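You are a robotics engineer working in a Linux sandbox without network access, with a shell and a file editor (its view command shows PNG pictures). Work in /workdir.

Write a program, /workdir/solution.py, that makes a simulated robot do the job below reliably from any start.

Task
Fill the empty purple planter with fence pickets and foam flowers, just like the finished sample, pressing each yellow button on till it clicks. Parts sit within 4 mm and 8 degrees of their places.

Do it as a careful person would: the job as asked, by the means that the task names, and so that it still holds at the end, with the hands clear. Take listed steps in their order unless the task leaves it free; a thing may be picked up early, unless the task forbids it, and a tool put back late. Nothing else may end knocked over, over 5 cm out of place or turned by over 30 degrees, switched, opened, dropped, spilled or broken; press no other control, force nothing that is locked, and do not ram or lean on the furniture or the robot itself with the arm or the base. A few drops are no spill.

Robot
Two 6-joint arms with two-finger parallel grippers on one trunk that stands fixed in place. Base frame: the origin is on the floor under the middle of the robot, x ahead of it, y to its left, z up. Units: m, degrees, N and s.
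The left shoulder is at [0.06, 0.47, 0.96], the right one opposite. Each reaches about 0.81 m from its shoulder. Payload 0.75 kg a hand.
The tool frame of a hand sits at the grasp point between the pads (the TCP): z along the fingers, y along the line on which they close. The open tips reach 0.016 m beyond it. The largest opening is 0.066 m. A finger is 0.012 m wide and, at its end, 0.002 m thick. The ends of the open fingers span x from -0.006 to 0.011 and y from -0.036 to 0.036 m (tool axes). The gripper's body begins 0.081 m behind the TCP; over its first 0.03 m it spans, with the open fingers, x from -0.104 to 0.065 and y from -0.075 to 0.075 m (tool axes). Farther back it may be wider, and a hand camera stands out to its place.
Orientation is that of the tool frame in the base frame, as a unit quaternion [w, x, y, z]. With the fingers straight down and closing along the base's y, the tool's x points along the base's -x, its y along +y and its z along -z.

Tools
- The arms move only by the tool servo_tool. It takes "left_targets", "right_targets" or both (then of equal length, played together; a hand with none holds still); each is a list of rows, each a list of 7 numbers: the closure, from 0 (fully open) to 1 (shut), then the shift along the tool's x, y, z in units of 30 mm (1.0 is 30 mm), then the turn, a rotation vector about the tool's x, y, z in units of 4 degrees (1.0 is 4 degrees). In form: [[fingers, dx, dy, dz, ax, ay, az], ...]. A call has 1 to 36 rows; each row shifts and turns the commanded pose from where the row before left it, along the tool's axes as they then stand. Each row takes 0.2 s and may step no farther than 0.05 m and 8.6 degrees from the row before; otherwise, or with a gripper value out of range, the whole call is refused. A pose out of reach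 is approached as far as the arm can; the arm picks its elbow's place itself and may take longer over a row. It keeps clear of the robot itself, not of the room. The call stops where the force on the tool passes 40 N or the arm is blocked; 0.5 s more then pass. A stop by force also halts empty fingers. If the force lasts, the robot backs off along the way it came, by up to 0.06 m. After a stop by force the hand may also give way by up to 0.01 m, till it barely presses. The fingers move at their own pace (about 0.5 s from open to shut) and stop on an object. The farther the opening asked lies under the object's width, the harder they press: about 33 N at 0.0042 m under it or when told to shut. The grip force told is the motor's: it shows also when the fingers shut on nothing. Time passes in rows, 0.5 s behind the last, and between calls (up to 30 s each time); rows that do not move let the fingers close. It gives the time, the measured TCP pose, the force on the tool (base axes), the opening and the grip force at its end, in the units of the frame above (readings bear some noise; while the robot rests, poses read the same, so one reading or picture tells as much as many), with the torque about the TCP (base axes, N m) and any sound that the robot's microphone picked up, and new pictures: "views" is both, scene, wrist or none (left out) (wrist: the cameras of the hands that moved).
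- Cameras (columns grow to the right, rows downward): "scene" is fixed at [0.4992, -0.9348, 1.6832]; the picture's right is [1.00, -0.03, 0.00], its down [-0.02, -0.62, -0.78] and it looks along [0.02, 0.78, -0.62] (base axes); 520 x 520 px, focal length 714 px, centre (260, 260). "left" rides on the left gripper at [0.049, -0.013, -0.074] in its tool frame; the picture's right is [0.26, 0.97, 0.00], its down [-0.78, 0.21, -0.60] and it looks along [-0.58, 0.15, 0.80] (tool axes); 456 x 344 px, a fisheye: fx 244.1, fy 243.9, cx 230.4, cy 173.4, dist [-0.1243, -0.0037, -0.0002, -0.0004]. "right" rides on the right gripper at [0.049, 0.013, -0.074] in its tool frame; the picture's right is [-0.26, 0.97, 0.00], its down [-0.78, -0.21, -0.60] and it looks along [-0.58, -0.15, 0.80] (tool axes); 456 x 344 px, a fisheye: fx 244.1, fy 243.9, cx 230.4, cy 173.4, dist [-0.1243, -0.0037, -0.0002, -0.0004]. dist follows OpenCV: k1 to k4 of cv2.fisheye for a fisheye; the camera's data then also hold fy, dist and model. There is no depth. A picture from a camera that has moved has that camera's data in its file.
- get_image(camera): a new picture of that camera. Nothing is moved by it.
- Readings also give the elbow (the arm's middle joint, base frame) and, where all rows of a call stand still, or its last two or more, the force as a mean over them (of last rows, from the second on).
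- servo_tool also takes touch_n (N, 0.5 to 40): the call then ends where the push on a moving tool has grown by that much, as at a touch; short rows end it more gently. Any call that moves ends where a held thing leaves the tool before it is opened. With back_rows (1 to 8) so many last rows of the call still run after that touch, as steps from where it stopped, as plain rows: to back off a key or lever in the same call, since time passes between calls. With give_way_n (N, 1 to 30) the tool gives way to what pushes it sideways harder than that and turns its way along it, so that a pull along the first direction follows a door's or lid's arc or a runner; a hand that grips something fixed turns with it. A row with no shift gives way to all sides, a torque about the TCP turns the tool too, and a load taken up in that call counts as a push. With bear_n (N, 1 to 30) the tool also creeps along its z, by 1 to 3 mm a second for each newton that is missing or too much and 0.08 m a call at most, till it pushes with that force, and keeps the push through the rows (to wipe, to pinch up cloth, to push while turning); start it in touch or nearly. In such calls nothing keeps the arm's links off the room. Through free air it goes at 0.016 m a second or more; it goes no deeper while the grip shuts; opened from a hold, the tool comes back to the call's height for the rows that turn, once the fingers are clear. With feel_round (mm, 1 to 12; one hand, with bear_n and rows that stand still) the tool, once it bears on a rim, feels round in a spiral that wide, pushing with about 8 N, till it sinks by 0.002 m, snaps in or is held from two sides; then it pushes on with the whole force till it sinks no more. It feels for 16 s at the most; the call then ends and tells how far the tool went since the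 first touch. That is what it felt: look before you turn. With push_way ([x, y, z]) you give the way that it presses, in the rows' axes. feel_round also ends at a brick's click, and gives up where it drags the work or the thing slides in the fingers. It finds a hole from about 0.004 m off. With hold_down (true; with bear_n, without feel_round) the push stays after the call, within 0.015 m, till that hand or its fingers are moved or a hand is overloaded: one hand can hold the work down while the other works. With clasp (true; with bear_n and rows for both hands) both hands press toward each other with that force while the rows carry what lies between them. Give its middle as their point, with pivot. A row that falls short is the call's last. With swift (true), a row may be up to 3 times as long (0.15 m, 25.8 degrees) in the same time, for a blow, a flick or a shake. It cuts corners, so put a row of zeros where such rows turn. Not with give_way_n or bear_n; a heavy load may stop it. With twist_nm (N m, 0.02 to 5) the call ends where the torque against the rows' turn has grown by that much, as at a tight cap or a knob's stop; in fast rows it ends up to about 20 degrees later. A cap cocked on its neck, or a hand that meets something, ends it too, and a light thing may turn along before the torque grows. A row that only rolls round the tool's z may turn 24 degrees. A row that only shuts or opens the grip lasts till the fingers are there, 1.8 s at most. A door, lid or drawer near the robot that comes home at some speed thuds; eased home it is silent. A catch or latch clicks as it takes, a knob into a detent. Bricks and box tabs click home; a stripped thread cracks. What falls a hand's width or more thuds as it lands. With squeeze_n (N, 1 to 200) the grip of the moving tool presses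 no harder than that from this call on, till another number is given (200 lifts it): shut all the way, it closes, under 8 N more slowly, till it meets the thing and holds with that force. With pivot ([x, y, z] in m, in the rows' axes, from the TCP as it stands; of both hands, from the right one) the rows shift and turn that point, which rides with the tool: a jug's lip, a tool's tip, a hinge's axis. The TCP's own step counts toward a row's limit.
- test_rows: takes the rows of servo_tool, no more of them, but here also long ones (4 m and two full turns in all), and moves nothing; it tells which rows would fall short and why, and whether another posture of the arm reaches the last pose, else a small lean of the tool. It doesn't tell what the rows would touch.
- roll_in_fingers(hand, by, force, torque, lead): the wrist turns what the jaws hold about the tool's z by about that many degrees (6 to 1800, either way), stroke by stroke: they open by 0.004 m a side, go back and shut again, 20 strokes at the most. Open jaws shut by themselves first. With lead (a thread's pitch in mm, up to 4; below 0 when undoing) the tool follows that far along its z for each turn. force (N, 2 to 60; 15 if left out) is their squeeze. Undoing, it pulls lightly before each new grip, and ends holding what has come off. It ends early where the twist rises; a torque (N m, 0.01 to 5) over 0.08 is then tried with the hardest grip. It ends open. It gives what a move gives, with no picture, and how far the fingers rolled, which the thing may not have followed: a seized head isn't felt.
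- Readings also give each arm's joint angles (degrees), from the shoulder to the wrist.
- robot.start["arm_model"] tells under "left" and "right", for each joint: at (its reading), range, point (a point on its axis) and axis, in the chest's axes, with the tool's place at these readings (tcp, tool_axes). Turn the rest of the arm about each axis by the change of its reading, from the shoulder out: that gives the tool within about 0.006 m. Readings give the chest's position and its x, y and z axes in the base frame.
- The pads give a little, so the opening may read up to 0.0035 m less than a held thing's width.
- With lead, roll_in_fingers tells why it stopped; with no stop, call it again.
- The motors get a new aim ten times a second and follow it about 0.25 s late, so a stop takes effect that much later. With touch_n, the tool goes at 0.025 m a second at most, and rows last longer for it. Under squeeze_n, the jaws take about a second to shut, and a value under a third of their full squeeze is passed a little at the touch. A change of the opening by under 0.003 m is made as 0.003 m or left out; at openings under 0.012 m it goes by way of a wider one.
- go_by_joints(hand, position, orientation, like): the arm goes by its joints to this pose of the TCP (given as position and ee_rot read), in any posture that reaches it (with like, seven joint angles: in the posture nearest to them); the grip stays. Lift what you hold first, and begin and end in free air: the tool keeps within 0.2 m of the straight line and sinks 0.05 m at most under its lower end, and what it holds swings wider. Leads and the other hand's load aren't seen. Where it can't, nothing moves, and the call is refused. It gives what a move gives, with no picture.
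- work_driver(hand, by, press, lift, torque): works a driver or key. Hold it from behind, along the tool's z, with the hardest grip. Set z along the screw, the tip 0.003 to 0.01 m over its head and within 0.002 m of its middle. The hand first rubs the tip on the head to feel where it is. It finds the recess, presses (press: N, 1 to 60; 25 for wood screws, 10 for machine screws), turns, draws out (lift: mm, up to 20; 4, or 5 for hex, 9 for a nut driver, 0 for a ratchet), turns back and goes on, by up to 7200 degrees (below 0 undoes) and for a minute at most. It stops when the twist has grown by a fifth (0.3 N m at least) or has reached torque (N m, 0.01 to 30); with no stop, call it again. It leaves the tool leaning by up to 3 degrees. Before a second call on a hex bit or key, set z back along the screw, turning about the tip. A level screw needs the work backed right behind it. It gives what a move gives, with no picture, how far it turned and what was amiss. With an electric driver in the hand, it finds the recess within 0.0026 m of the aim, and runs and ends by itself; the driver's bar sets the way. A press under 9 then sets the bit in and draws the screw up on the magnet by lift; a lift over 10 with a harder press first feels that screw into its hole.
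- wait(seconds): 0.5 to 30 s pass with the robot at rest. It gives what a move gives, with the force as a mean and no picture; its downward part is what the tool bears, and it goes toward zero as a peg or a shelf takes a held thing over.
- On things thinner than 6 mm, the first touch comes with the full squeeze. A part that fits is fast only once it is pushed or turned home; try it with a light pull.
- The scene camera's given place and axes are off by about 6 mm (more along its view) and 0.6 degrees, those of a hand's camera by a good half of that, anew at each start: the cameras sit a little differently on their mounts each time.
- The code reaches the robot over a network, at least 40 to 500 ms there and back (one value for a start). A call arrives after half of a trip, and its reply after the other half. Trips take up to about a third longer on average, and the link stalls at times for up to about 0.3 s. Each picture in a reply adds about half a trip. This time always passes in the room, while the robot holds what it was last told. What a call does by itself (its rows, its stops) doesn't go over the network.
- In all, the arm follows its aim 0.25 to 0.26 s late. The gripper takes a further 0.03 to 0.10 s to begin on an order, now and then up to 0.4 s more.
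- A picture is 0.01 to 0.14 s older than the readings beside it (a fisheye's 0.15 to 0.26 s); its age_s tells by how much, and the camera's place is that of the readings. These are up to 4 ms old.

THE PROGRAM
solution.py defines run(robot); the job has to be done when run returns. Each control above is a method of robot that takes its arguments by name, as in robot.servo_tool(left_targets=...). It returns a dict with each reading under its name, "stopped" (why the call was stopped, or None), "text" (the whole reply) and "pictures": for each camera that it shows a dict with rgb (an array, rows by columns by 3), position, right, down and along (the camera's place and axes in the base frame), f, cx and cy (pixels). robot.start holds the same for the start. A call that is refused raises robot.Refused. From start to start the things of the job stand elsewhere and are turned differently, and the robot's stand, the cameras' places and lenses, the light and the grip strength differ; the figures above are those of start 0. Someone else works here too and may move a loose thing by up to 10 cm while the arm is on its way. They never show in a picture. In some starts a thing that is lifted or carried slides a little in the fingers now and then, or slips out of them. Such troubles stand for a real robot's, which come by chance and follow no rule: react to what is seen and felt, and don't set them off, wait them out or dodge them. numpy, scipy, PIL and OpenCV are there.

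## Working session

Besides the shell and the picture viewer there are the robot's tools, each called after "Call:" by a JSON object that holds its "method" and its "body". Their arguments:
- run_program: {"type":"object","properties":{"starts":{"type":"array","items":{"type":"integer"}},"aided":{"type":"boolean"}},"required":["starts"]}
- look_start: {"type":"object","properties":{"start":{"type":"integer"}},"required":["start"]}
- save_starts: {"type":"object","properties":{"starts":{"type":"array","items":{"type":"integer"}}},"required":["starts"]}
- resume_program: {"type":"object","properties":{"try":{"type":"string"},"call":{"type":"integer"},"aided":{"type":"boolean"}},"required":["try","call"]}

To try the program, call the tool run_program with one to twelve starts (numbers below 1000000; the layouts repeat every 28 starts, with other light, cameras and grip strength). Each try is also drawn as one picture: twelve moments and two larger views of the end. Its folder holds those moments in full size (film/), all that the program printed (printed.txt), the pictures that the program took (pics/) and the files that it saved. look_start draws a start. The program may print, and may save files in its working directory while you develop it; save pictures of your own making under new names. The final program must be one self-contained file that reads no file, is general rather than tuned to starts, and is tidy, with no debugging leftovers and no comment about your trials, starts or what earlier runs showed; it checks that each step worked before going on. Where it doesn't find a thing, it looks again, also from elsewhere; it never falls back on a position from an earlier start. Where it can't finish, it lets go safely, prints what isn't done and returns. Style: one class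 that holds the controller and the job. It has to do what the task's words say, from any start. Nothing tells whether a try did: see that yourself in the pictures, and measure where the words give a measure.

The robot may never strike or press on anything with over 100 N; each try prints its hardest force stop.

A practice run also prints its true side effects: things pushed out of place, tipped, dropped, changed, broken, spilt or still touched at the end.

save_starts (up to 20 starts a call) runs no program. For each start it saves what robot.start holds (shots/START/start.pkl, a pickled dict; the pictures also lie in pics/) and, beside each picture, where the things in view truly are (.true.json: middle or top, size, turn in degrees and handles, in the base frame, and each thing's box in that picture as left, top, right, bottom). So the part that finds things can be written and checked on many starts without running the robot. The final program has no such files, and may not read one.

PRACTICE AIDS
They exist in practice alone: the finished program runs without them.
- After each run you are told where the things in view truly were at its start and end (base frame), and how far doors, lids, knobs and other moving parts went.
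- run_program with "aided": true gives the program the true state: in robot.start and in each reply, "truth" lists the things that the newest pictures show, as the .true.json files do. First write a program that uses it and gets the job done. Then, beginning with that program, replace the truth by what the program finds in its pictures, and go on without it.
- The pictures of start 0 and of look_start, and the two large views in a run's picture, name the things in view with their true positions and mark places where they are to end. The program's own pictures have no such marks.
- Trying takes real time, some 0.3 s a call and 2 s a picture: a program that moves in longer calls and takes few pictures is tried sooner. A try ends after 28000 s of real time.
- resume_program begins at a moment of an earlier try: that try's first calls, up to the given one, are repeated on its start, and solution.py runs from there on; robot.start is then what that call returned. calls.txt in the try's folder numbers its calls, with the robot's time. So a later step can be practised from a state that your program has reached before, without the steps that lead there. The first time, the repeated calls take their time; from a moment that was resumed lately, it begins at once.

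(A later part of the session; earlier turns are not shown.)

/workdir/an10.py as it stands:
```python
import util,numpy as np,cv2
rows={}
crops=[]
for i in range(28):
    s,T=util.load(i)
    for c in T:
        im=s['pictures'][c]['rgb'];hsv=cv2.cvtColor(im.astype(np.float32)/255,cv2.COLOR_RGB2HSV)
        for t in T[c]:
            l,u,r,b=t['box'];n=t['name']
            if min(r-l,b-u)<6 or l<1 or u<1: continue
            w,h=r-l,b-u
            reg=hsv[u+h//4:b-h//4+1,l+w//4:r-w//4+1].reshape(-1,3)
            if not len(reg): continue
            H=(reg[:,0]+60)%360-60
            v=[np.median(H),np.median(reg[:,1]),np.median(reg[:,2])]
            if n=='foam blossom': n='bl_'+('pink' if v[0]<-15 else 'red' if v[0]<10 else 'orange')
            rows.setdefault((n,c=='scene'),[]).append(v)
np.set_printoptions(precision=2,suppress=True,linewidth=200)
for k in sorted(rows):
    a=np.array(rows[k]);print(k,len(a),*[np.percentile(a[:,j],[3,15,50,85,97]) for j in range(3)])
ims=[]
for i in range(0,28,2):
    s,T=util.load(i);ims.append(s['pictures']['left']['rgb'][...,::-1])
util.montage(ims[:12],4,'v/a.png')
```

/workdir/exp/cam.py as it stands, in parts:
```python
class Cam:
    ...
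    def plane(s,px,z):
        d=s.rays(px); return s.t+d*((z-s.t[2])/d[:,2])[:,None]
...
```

View /workdir/v/a.png

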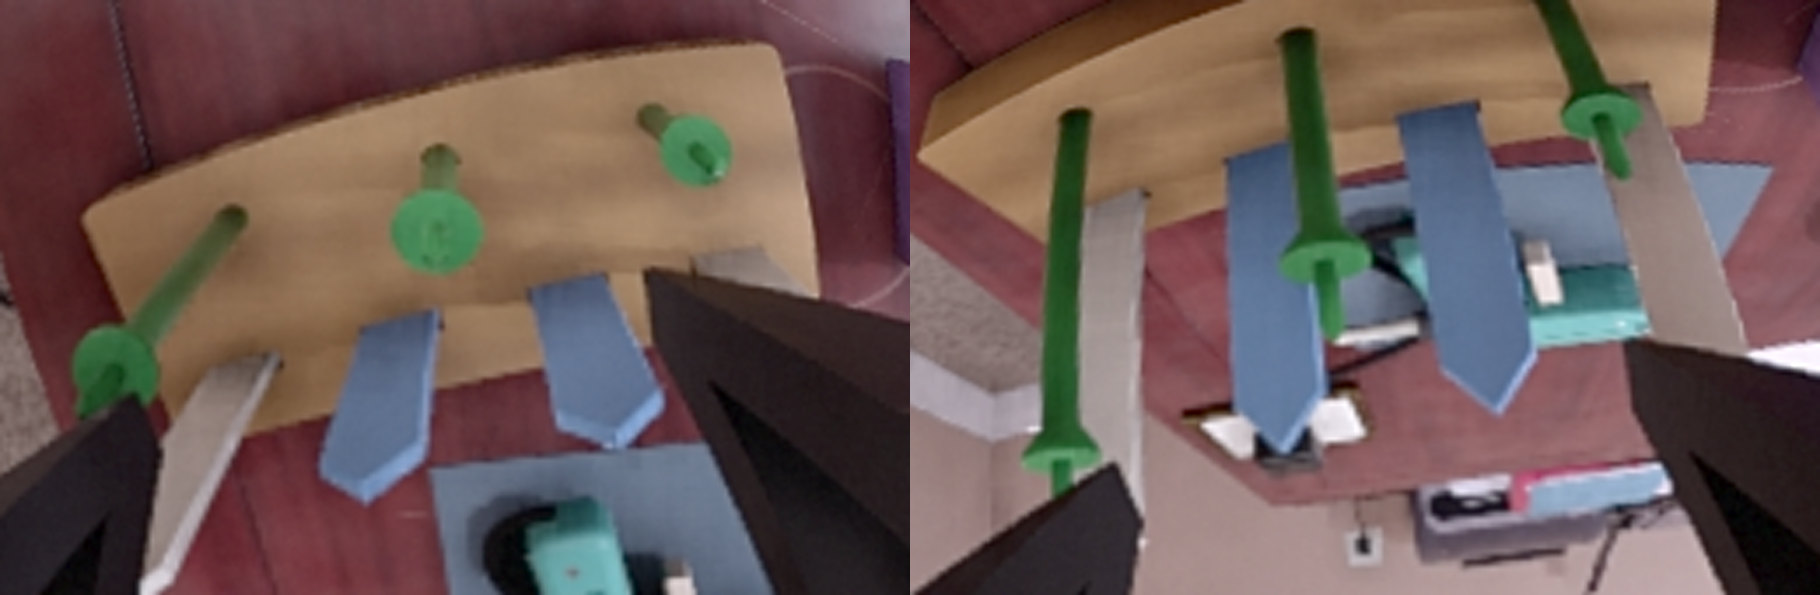

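```bash
cd /workdir; sed -i "s/            l,u,r,b=t\['box'\]/            if 'box' not in t: continue\n            l,u,r,b=t['box']/" an10.py; python3 an10.py
```

```text
('bl_orange', False) 47 [19.54 25.81 28.3  31.73 33.02] [0.55 0.6  0.68 0.75 0.77] [0.79 0.89 0.98 1.   1.  ]
('bl_orange', True) 26 [25.73 25.99 26.98 27.84 28.42] [0.68 0.77 0.8  0.84 0.85] [0.79 0.8  0.87 0.98 1.  ]
('bl_pink', False) 40 [-35.91 -31.33 -25.21 -19.25 -17.18] [0.4  0.44 0.49 0.53 0.56] [0.74 0.85 0.96 1.   1.  ]
('bl_pink', True) 27 [-29.17 -26.66 -21.69 -18.96 -17.36] [0.5  0.51 0.54 0.56 0.57] [0.68 0.74 0.82 0.96 0.99]
('bl_red', False) 53 [-13.28  -8.09  -5.15   0.     0.  ] [0.07 0.4  0.71 0.77 0.8 ] [0.   0.54 0.9  1.   1.  ]
('bl_red', True) 29 [-8.72 -6.94 -4.97 -3.91 -3.31] [0.75 0.78 0.79 0.82 0.83] [0.66 0.7  0.76 0.91 0.93]
('doll planter', False) 51 [-33.18 -16.61 273.33 286.66 296.77] [0.23 0.26 0.29 0.41 0.5 ] [0.31 0.38 0.76 0.89 0.96]
('doll planter', True) 28 [-52.55  -1.17 276.97 289.71 293.25] [0.19 0.21 0.28 0.33 0.34] [0.32 0.52 0.66 0.76 0.88]
('flower button', False) 139 [31.42 36.81 43.24 48.26 52.22] [0.39 0.59 0.72 0.8  0.84] [0.49 0.68 0.87 0.99 1.  ]
('flower button', True) 83 [36.09 39.18 42.04 43.93 44.99] [0.76 0.81 0.85 0.92 0.94] [0.31 0.44 0.56 0.81 0.92]
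('glue dish', False) 2 [-22.95 -18.74  -6.47   5.79  10.  ] [0.07 0.08 0.11 0.14 0.15] [0.93 0.93 0.95 0.96 0.96]
('glue dish', True) 2 [-31.65 -29.01 -21.33 -13.64 -11.  ] [0.09 0.1  0.11 0.11 0.12] [0.52 0.57 0.71 0.86 0.91]
('glue gun trigger', False) 8 [-2.59  8.55 16.52 19.61 20.68] [0.07 0.11 0.19 0.24 0.26] [0.61 0.69 0.85 0.91 0.93]
('glue gun trigger', True) 7 [10.23 11.78 22.31 37.44 42.4 ] [0.11 0.13 0.18 0.23 0.24] [0.13 0.17 0.57 0.68 0.72]
('hot glue gun', False) 2 [169.75 169.87 170.24 170.61 170.74] [0.38 0.38 0.38 0.39 0.39] [0.36 0.37 0.4  0.44 0.45]
('hot glue gun', True) 1 [6. 6. 6. 6. 6.] [0.16 0.16 0.16 0.16 0.16] [0.26 0.26 0.26 0.26 0.26]
('medium flower stem', False) 47 [ 27.49  30.92  45.    78.   105.56] [0.48 0.52 0.56 0.61 0.67] [0.27 0.31 0.4  0.48 0.51]
('medium flower stem', True) 28 [ 41.36  54.91  72.12 101.58 115.33] [0.35 0.5  0.65 0.73 0.82] [0.1  0.11 0.2  0.31 0.34]
('punch lever', False) 8 [ -4.31   0.     8.04 188.57 236.93] [0.   0.01 0.04 0.11 0.14] [0.84 0.88 0.98 1.   1.  ]
('punch lever', True) 6 [-46.59 -32.95 -17.29  -2.5   -0.5 ] [0.1  0.1  0.12 0.15 0.16] [0.78 0.86 0.95 1.   1.  ]
('punch ram', False) 1 [-20. -20. -20. -20. -20.] [0.38 0.38 0.38 0.38 0.38] [0.29 0.29 0.29 0.29 0.29]
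('punch ram', True) 1 [-32.31 -32.31 -32.31 -32.31 -32.31] [0.22 0.22 0.22 0.22 0.22] [0.34 0.34 0.34 0.34 0.34]
('sample planter', False) 28 [-30.51 -13.37  -4.35   2.03 183.35] [0.24 0.27 0.32 0.42 0.48] [0.09 0.23 0.44 0.61 0.67]
('sample planter', True) 14 [-19.95  -0.15   1.99  16.   163.02] [0.28 0.3  0.33 0.36 0.38] [0.35 0.35 0.41 0.47 0.51]
('short fence picket', False) 81 [ 11.67  18.95 222.86 229.29 240.  ] [0.17 0.22 0.28 0.39 0.43] [0.22 0.29 0.34 0.44 0.49]
('short fence picket', True) 54 [166.33 218.63 223.91 227.76 231.48] [0.21 0.28 0.34 0.43 0.5 ] [0.19 0.22 0.29 0.35 0.39]
('short flower stem', False) 43 [ 35.96  46.77  75.56 109.41 125.07] [0.47 0.49 0.54 0.59 0.66] [0.22 0.37 0.42 0.49 0.54]
('short flower stem', True) 27 [ 52.52  64.78  80.   100.88 108.49] [0.39 0.49 0.64 0.81 0.83] [0.09 0.12 0.22 0.32 0.37]
('stick holder', False) 44 [ 9.41 21.6  25.77 27.31 28.22] [0.47 0.53 0.59 0.64 0.69] [0.25 0.34 0.46 0.55 0.6 ]
('stick holder', True) 23 [18.36 20.47 24.83 26.   26.64] [0.35 0.42 0.6  0.67 0.69] [0.3  0.34 0.4  0.46 0.5 ]
('tall fence picket', False) 77 [ 0.    7.53 15.38 19.21 21.1 ] [0.16 0.21 0.32 0.39 0.45] [0.39 0.45 0.49 0.55 0.59]
('tall fence picket', True) 54 [ 1.94  7.81 13.12 18.49 20.  ] [0.18 0.22 0.31 0.37 0.43] [0.34 0.37 0.44 0.51 0.58]
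('tall flower stem', False) 49 [19.06 23.9  48.33 72.78 84.53] [0.33 0.45 0.53 0.59 0.63] [0.11 0.28 0.36 0.43 0.45]
('tall flower stem', True) 28 [ 34.72  42.36  81.43 110.53 122.5 ] [0.42 0.47 0.59 0.69 0.75] [0.11 0.15 0.22 0.27 0.32]
```

View /workdir/v/a.png

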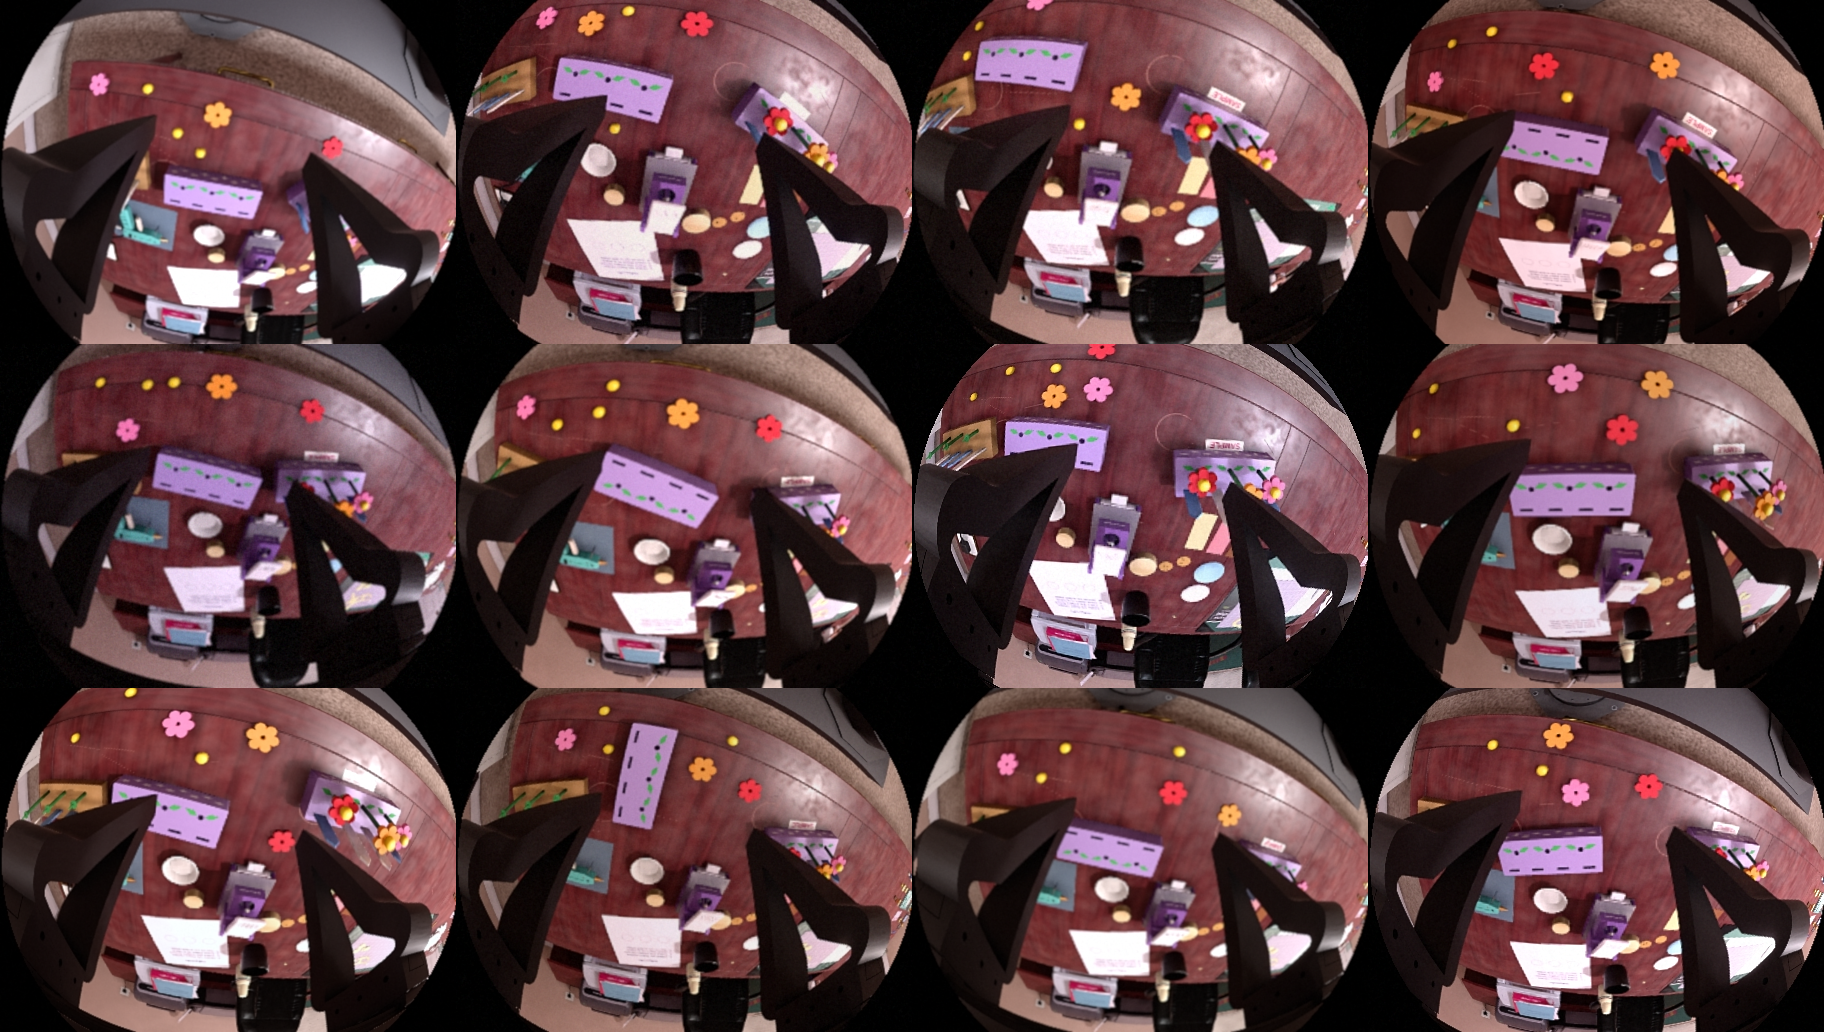

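```bash
mkdir -p /workdir/src; cd /workdir; cat > src/00_head.py <<'EOF'
"""Fills the empty planter with pickets and flowers so that it matches the sample.

Lengths are in millimetres and angles in radians; poses are 4 x 4 matrices.
"""
from functools import lru_cache
from itertools import product
from types import SimpleNamespace as Record

import cv2
import numpy as np
from scipy.ndimage import gaussian_filter1d
from scipy.spatial.transform import Rotation
import pickle, time, traceback  #DBG

DEG = np.pi / 180
UP = np.array([0.0, 0.0, 1.0])
HANDS = ("left", "right")

# The arms.
SHOULDERS = {"left": np.array([60.0, 470, 960]), "right": np.array([60.0, -470, 960])}
JOINT_SIGNS = {"left": np.array([-1, 1, 1, -1, 1, -1]), "right": np.ones(6)}
UPPER_ARM, ELBOW_KINK = np.hypot(300, 60), np.arctan2(60, 300)
FOREARM, WRIST_TO_TCP = 300.0, 199.7
JOINT_LOW = np.array([-150, -95, 24, -120, 18, -168]) * DEG
JOINT_HIGH = np.array([150, 67.5, 165, 120, 120, 168]) * DEG
FRICTION_LAG = np.array([0.16, 1.15, 0.5, 0.2, 0.35, 0.35]) * DEG
GRAVITY_SAG = np.array([0, -0.45, 0, 0, 0, 0]) * DEG
FULL_OPENING = 66.0

# The outline of a finger in the tool frame, with y counted from its gripping face.
FINGER_TIP = np.array([[8.8, 0.66, 17.4], [-1.1, 0.17, 16.3]])
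FINGER_FAR, FINGER_NEAR = np.array([-17.2, 4.5, -30]), np.array([13.9, 11.7, -8])
FINGER_ROOT = np.array([[x, y, -52] for x in (-25, 28) for y in (5, 30)])
PAD_X, TIP_Z = 3.9, 16.5

# The things of the job. A rack's frame is in the middle of its top, a part's at its foot.
TABLE = 760.0
RACKS = {
    "planter": Record(size=(180, 70, 36), colour="lavender", hole_y=-12, slot_y=24, hole_depth=24, slot_depth=24),
    "holder": Record(size=(190, 80, 22), colour="wood", hole_y=-22, slot_y=20, hole_depth=19, slot_depth=16),
}
HOLE_X, SLOT_X = (-55, 0, 55), (-67.5, -22.5, 22.5, 67.5)
LEAF = np.array([(6.1, -14.0), (10.4, -19.5), (13, -21.4), (24.9, -20.8), (17.8, -13.7), (15, -12.3)])
PICKETS = {"short picket": (100, "blue"), "tall picket": (125, "white")}
STEMS = {"short stem": (73, "green"), "medium stem": (95, "green"), "tall stem": (120, "green")}
BLOSSOMS = {"red blossom": (8, "red"), "orange blossom": (8, "orange"), "pink blossom": (8, "pink")}
PARTS = {**PICKETS, **STEMS, **BLOSSOMS, "button": (12, "yellow")}
SHAPE = dict(point=10, shaft=4, collar=8, pin=2, pin_len=14, rim=1.5, flare=6, pin_tip=2.5, petal_at=14.5, petal=8.5, eye=3, button=8.5, skirt=4, cap=5.5)  #DBG

# Colour classes: ranges of hue, saturation and value.
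COLOURS = {
    "lavender": ((252, 312), (0.14, 0.7), (0.1, 2)),
    "wood": ((15, 42), (0.4, 0.9), (0.1, 0.85)),
    "green": ((75, 162), (0.28, 2), (0.04, 2)),
    "blue": ((198, 245), (0.14, 0.8), (0.1, 2)),
    "white": ((-175, 185), (-1, 0.34), (0.22, 2)),
    "red": ((-16, 9), (0.63, 2), (0.42, 2)),
    "orange": ((14, 37), (0.48, 2), (0.55, 2)),
    "pink": ((-46, -12), (0.33, 0.68), (0.58, 2)),
    "yellow": ((34, 68), (0.45, 2), (0.2, 2)),
    "dark": ((-175, 185), (-1, 2), (-1, 0.2)),
}


# ---------------------------------------------------------------- geometry

def unit(vectors):
    return vectors / np.maximum(np.linalg.norm(vectors, axis=-1, keepdims=True), 1e-12)


def spin(vector):
    return Rotation.from_rotvec(vector).as_matrix()


def about(axis, angles):
    """Rotation matrices about the axis with that number."""
    angles = np.asarray(angles, float)
    first, second = (axis + 1) % 3, (axis + 2) % 3
    matrix = np.zeros(angles.shape + (3, 3))
    matrix[..., axis, axis] = 1
    matrix[..., first, first] = matrix[..., second, second] = np.cos(angles)
    matrix[..., second, first] = np.sin(angles)
    matrix[..., first, second] = -np.sin(angles)
    return matrix


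def frame(rotation=np.eye(3), origin=(0, 0, 0)):
    origin = np.asarray(origin, float)
    pose = np.zeros(np.broadcast_shapes(rotation.shape[:-2], origin.shape[:-1]) + (4, 4))
    pose[..., :3, :3], pose[..., :3, 3], pose[..., 3, 3] = rotation, origin, 1
    return pose


def flat_pose(x, y, z, yaw):
    return frame(about(2, yaw), np.stack(np.broadcast_arrays(x, y, z), -1))


def invert(pose):
    rotation = np.swapaxes(pose[..., :3, :3], -1, -2)
    return frame(rotation, -np.einsum("...ij,...j->...i", rotation, pose[..., :3, 3]))


def apply(pose, points):
    return np.asarray(points, float) @ np.swapaxes(pose[..., :3, :3], -1, -2) + (
        pose[:3, 3] if pose.ndim == 2 else pose[..., None, :3, 3])


def shifted(pose, shift):
    return frame(pose[..., :3, :3], pose[..., :3, 3] + shift)


def nudged(pose, twist):
    """The pose shifted and turned about its own origin, both along its parent's axes."""
    return frame(spin(twist[3:]) @ pose[:3, :3], pose[:3, 3] + twist[:3])


def twist_between(start, end):
    turn = Rotation.from_matrix(end[:3, :3] @ start[:3, :3].T).as_rotvec()
    return np.r_[end[:3, 3] - start[:3, 3], turn]


def yaw_of(pose):
    return np.arctan2(pose[1, 0], pose[0, 0])


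def tool_rotation(heading, tilt):
    """Fingers down, leaning by tilt toward heading, with the camera on the lower side."""
    return about(2, heading) @ about(1, -np.asarray(tilt, float)) @ np.diag([-1.0, 1, -1])


def spread(shift, turn, axes=np.eye(3)):
    """The covariance of a pose from its standard deviations (mm, degrees) along the given axes."""
    root = np.kron(np.eye(2), axes) * np.r_[np.ones(3) * shift, np.ones(3) * turn * DEG]
    return root @ root.T


# ---------------------------------------------------------------- kinematics

def arm_chain(hand, joints):
    """The elbow, the wrist, the tool's pose and the six joint axes."""
    joints = np.asarray(joints, float)
    waist = about(2, joints[..., 0])
    elbow = SHOULDERS[hand] + (waist @ about(1, joints[..., 1] + ELBOW_KINK))[..., 2] * UPPER_ARM
    forearm = waist @ about(1, joints[..., 1] + joints[..., 2])
    wrist = elbow + forearm[..., 2] * FOREARM
    rolled = forearm @ about(2, joints[..., 3])
    tool = rolled @ about(1, joints[..., 4]) @ about(2, joints[..., 5])
    axes = [waist[..., 2], waist[..., 1], waist[..., 1], forearm[..., 2], rolled[..., 1], tool[..., 2]]
    return elbow, wrist, frame(tool, wrist + tool[..., 2] * WRIST_TO_TCP), axes


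def tool_pose(hand, joints):
    return arm_chain(hand, joints)[2]


def joints_for(hand, pose):
    """The joint angles for a tool pose; out of reach the elbow comes out straight."""
    rotation = pose[..., :3, :3]
    x, y, z = np.moveaxis(pose[..., :3, 3] - rotation[..., 2] * WRIST_TO_TCP - SHOULDERS[hand], -1, 0)
    waist, radius = np.arctan2(y, x), np.hypot(x, y)
    cosine = np.clip((radius ** 2 + z ** 2 - UPPER_ARM ** 2 - FOREARM ** 2) / (2 * UPPER_ARM * FOREARM), -1, 1)
    bend = np.arccos(cosine)
    lean = np.arctan2(radius, z) - np.arctan2(FOREARM * np.sin(bend), UPPER_ARM + FOREARM * cosine)
    rest = np.swapaxes(about(2, waist) @ about(1, lean + bend), -1, -2) @ rotation
    return np.stack([waist, lean - ELBOW_KINK, bend + ELBOW_KINK, np.arctan2(rest[..., 1, 2], rest[..., 0, 2]),
                     np.arccos(np.clip(rest[..., 2, 2], -1, 1)), np.arctan2(rest[..., 2, 1], -rest[..., 2, 0])], -1)


def arm_jacobian(hand, joints, point):
    """How a point that rides with the tool shifts and turns with each joint."""
    elbow, wrist, _, axes = arm_chain(hand, joints)
    pivots = np.array([SHOULDERS[hand], SHOULDERS[hand], elbow, wrist, wrist, wrist])
    return np.c_[np.cross(axes, point - pivots), axes].T


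# ---------------------------------------------------------------- shapes

def ring(radius, z, centre=(0, 0), count=20):
    angles = np.arange(count) * 2 * np.pi / count
    return np.c_[centre[0] + radius * np.cos(angles), centre[1] + radius * np.sin(angles), np.full(count, z)]


def lathe(*profile, centre=(0, 0)):
    return np.vstack([ring(radius, z, centre) for radius, z in profile])


@lru_cache(None)
def pieces_of(kind, sunk=0):
    """The convex pieces of a thing, as corner points, without the part that is sunk in a rack."""
    S = Record(**SHAPE)  #DBG
    if kind in RACKS:
        length, width, height = RACKS[kind].size
        return [np.array([(a * (length / 2 - x), b * (width / 2 - y), z) for a, b in product((-1, 1), repeat=2)
                          for x, y in ((0, 3), (0.9, 0.9), (3, 0)) for z in (0, -height)])]
    top = PARTS[kind][0]
    if kind in PICKETS:
        outline = [(-10, sunk), (10, sunk), (10, top - S.point), (0, top), (-10, top - S.point)]
        return [np.array([(x, y, z) for x, z in outline for y in (-2, 2)], float)]
    if kind in STEMS:
        collar = top - S.pin_len
        return [lathe((S.shaft, sunk), (S.shaft, collar - S.flare)),
                lathe((S.shaft, collar - S.flare), (S.collar, collar - S.rim), (S.collar, collar)),
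                lathe((S.pin, collar), (S.pin, top - S.pin_tip), (0.8, top))]
    if kind in BLOSSOMS:
        return [lathe((S.petal, 0), (S.petal, top), centre=centre) for centre in ring(S.petal_at, 0, count=6)[:, [1, 0]]] + [lathe((11, 0), (11, top))]
    return [lathe((S.button, 0), (S.button, S.skirt), (S.cap, top - 2), (1.5, top))]


@lru_cache(None)
def markings_of(kind):
    """Outlines on a thing's top that enclose another colour, running counter-clockwise."""
    if kind in BLOSSOMS:
        return [ring(SHAPE['eye'], PARTS[kind][0])]
    if kind != "planter":
        return []
    leaf, rack = np.c_[LEAF, np.zeros(len(LEAF))], RACKS[kind]
    slot = np.array([(-10.6, -2.6, 0), (10.6, -2.6, 0), (10.6, 2.6, 0), (-10.6, 2.6, 0)])
    return ([ring(4.6, 0, (x, rack.hole_y)) for x in HOLE_X] + [slot + (x, rack.slot_y, 0) for x in SLOT_X]
            + [side + (x, 0, 0) for x in HOLE_X for side in (leaf, leaf[::-1] * (-1, 1, 1))])


# ---------------------------------------------------------------- pictures

def pixels_of(view, points):
    """The pixels of points given in the camera's frame."""
    radius = np.maximum(np.hypot(points[..., 0], points[..., 1]), 1e-9)
    angle = np.arctan2(radius, points[..., 2])
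    if view.dist is None:
        reach = np.tan(np.minimum(angle, 1.4))
    else:
        reach = np.where(angle < 1.4, angle * np.polyval([*view.dist[::-1], 1], angle ** 2), 3)
    return view.centre + view.focal * points[..., :2] * (reach / radius)[..., None]


def project(view, points):
    return pixels_of(view, (points - view.pose[:3, 3]) @ view.pose[:3, :3])


def on_plane(view, pixels, height):
    """Where the rays through these pixels meet a level plane."""
    offsets = (np.asarray(pixels, float) - view.centre) / view.focal
    reach = np.linalg.norm(offsets, axis=-1)
    if view.dist is None:
        angle = np.arctan(reach)
    else:
        table = np.linspace(0, 1.45, 300)
        angle = np.interp(reach, table * np.polyval([*view.dist[::-1], 1], table ** 2), table)
    rays = np.concatenate([unit(offsets) * np.sin(angle)[..., None], np.cos(angle)[..., None]], -1)
    rays = rays @ view.pose[:3, :3].T
    return view.pose[:3, 3] + rays * ((height - view.pose[2, 3]) / np.minimum(rays[..., 2:], -1e-3))


def in_picture(view, pixels, border=4):
    size = np.array(view.rgb.shape[1::-1])
    inside = np.all((pixels >= border) & (pixels < size - 1 - border), -1)
    if view.dist is not None:
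        inside &= np.linalg.norm(pixels - view.centre, axis=-1) < 222 - border
    return inside


def sample(image, pixels):
    """Interpolated picture values at an array of pixels."""
    flat = pixels.reshape(-1, 2).astype(np.float32)
    padded = np.resize(flat, (-(-len(flat) // 1000) * 1000, 2)).reshape(-1, 1000, 2)
    values = cv2.remap(image, padded, None, cv2.INTER_LINEAR, borderMode=cv2.BORDER_REPLICATE)
    return values.reshape(-1, *image.shape[2:])[:len(flat)].reshape(pixels.shape[:-1] + image.shape[2:])


def likeness(rgb, colour):
    """How well colours (0 to 255) belong to a class, from 0 to 1."""
    hsv = cv2.cvtColor(rgb.reshape(-1, 1, 3).astype(np.float32) / 255, cv2.COLOR_RGB2HSV).reshape(rgb.shape)
    hues, saturations, values = COLOURS[colour]
    middle = np.mean(hues)
    hue = (hsv[..., 0] - middle + 180) % 360 - 180 + middle
    score = 1
    for value, (low, high), soft in ((hue, hues, 8), (hsv[..., 1], saturations, 0.08), (hsv[..., 2], values, 0.08)):
        if high - low < 360:
            score = score * np.clip(0.5 + np.minimum(value - low, high - value) / soft, 0, 1)
    return score.astype(np.float32)


def colour_map(view, colour):
    if colour not in view.maps:
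        view.maps[colour] = likeness(cv2.GaussianBlur(view.rgb, (0, 0), 0.6), colour)
    return view.maps[colour]


def walk(view, corners, spacing):
    """Points about evenly spaced in the picture along a closed outline, with their directions."""
    steps = np.roll(corners, -1, 0) - corners
    pixels = project(view, corners)
    lengths = np.minimum(np.linalg.norm(np.roll(pixels, -1, 0) - pixels, axis=1), 500) + 1e-6
    ends = np.cumsum(lengths)
    count = max(int(ends[-1] / spacing), 6)
    marks = (np.arange(count) + 0.5) * ends[-1] / count
    side = np.searchsorted(ends, marks)
    share = 1 - (ends[side] - marks) / lengths[side]
    return corners[side] + share[:, None] * steps[side], unit(steps[side])


def silhouettes(view, pieces):
    """The outlines of convex pieces as the camera sees them, clockwise in the picture."""
    outlines = []
    for corners in pieces:
        rays = unit(corners - view.pose[:3, 3])
        ahead = unit(rays.mean(0))
        right = unit(np.cross(ahead, (0.31, 0.83, 0.47)))
        flat = rays @ np.c_[right, np.cross(ahead, right)] / np.maximum(rays @ ahead, 0.05)[:, None]
        outlines.append(corners[cv2.convexHull(flat.astype(np.float32), returnPoints=False)[:, 0]])
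    return outlines


def covered(view, outline, points, margin):
    """Which points are seen within a convex outline that is widened by an angle."""
    rays = outline - view.pose[:3, 3]
    inward = unit(np.cross(rays, np.roll(rays, -1, 0)))
    return np.all(unit(points - view.pose[:3, 3]) @ inward.T > -margin, 1)


def edge_points(view, kind, pose, sunk=0, spacing=3.0):
    """Points and directions along a thing's edges; its own colour lies to their right."""
    outlines = silhouettes(view, [apply(pose, piece) for piece in pieces_of(kind, sunk)])
    found = []
    for outline in outlines:
        points, directions = walk(view, outline, spacing)
        free = np.ones(len(points), bool)
        for other in outlines:
            if other is not outline:
                free &= ~covered(view, other, points, 0.003)
        found.append((points[free], directions[free]))
    if (view.pose[:3, 3] - pose[:3, 3]) @ pose[:3, 2] > 0:
        found += [walk(view, apply(pose, marking), spacing) for marking in markings_of(kind)]
    return [np.vstack(column) for column in zip(*found)]


def edge_normals(view, points, directions):
    """The pixels of edge points and the outward normals there."""
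    pixels = project(view, points)
    along = unit(project(view, points + 0.1 * directions) - pixels)
    return pixels, along[:, ::-1] * (1, -1)


def find_edges(view, pixels, normals, colour, reach):
    """The offsets along the normals at which the colour ends, and whether such an edge was seen."""
    offsets = np.arange(-reach - 3, reach + 3.01, 0.5)
    line = pixels[:, None] + offsets[:, None] * normals[:, None]
    across = normals[:, None, ::-1] * (0.8, -0.8)
    profile = sum(sample(view.rgb, line + side * across) for side in (-1, 0, 1)) / 3
    slope = np.linalg.norm(gaussian_filter1d(profile, 1.4, axis=1, order=1, mode="nearest"), axis=2)
    own = likeness(profile, colour)
    inside, outside = np.maximum(own[:, :-12], own[:, 3:-9]), np.minimum(own[:, 12:], own[:, 9:-3])
    before, here, after = slope[:, 5:-7], slope[:, 6:-6], slope[:, 7:-5]
    score = np.sqrt(here) * inside * (1 - 0.7 * outside) * (here >= before) * (here >= after) * (here > 2.5)
    best = np.argmax(score * np.exp(-0.5 * (offsets[6:-6] / (1.2 * reach)) ** 2), 1)
    before, here, after, score = (value[np.arange(len(best)), best] for value in (before, here, after, score))
    fine = 0.25 * (before - after) / np.minimum(before - 2 * here + after, -1e-6)
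    return offsets[6:-6][best] + np.clip(fine, -0.25, 0.25), score > 0.7
EOF
```

```text
(no output)
```

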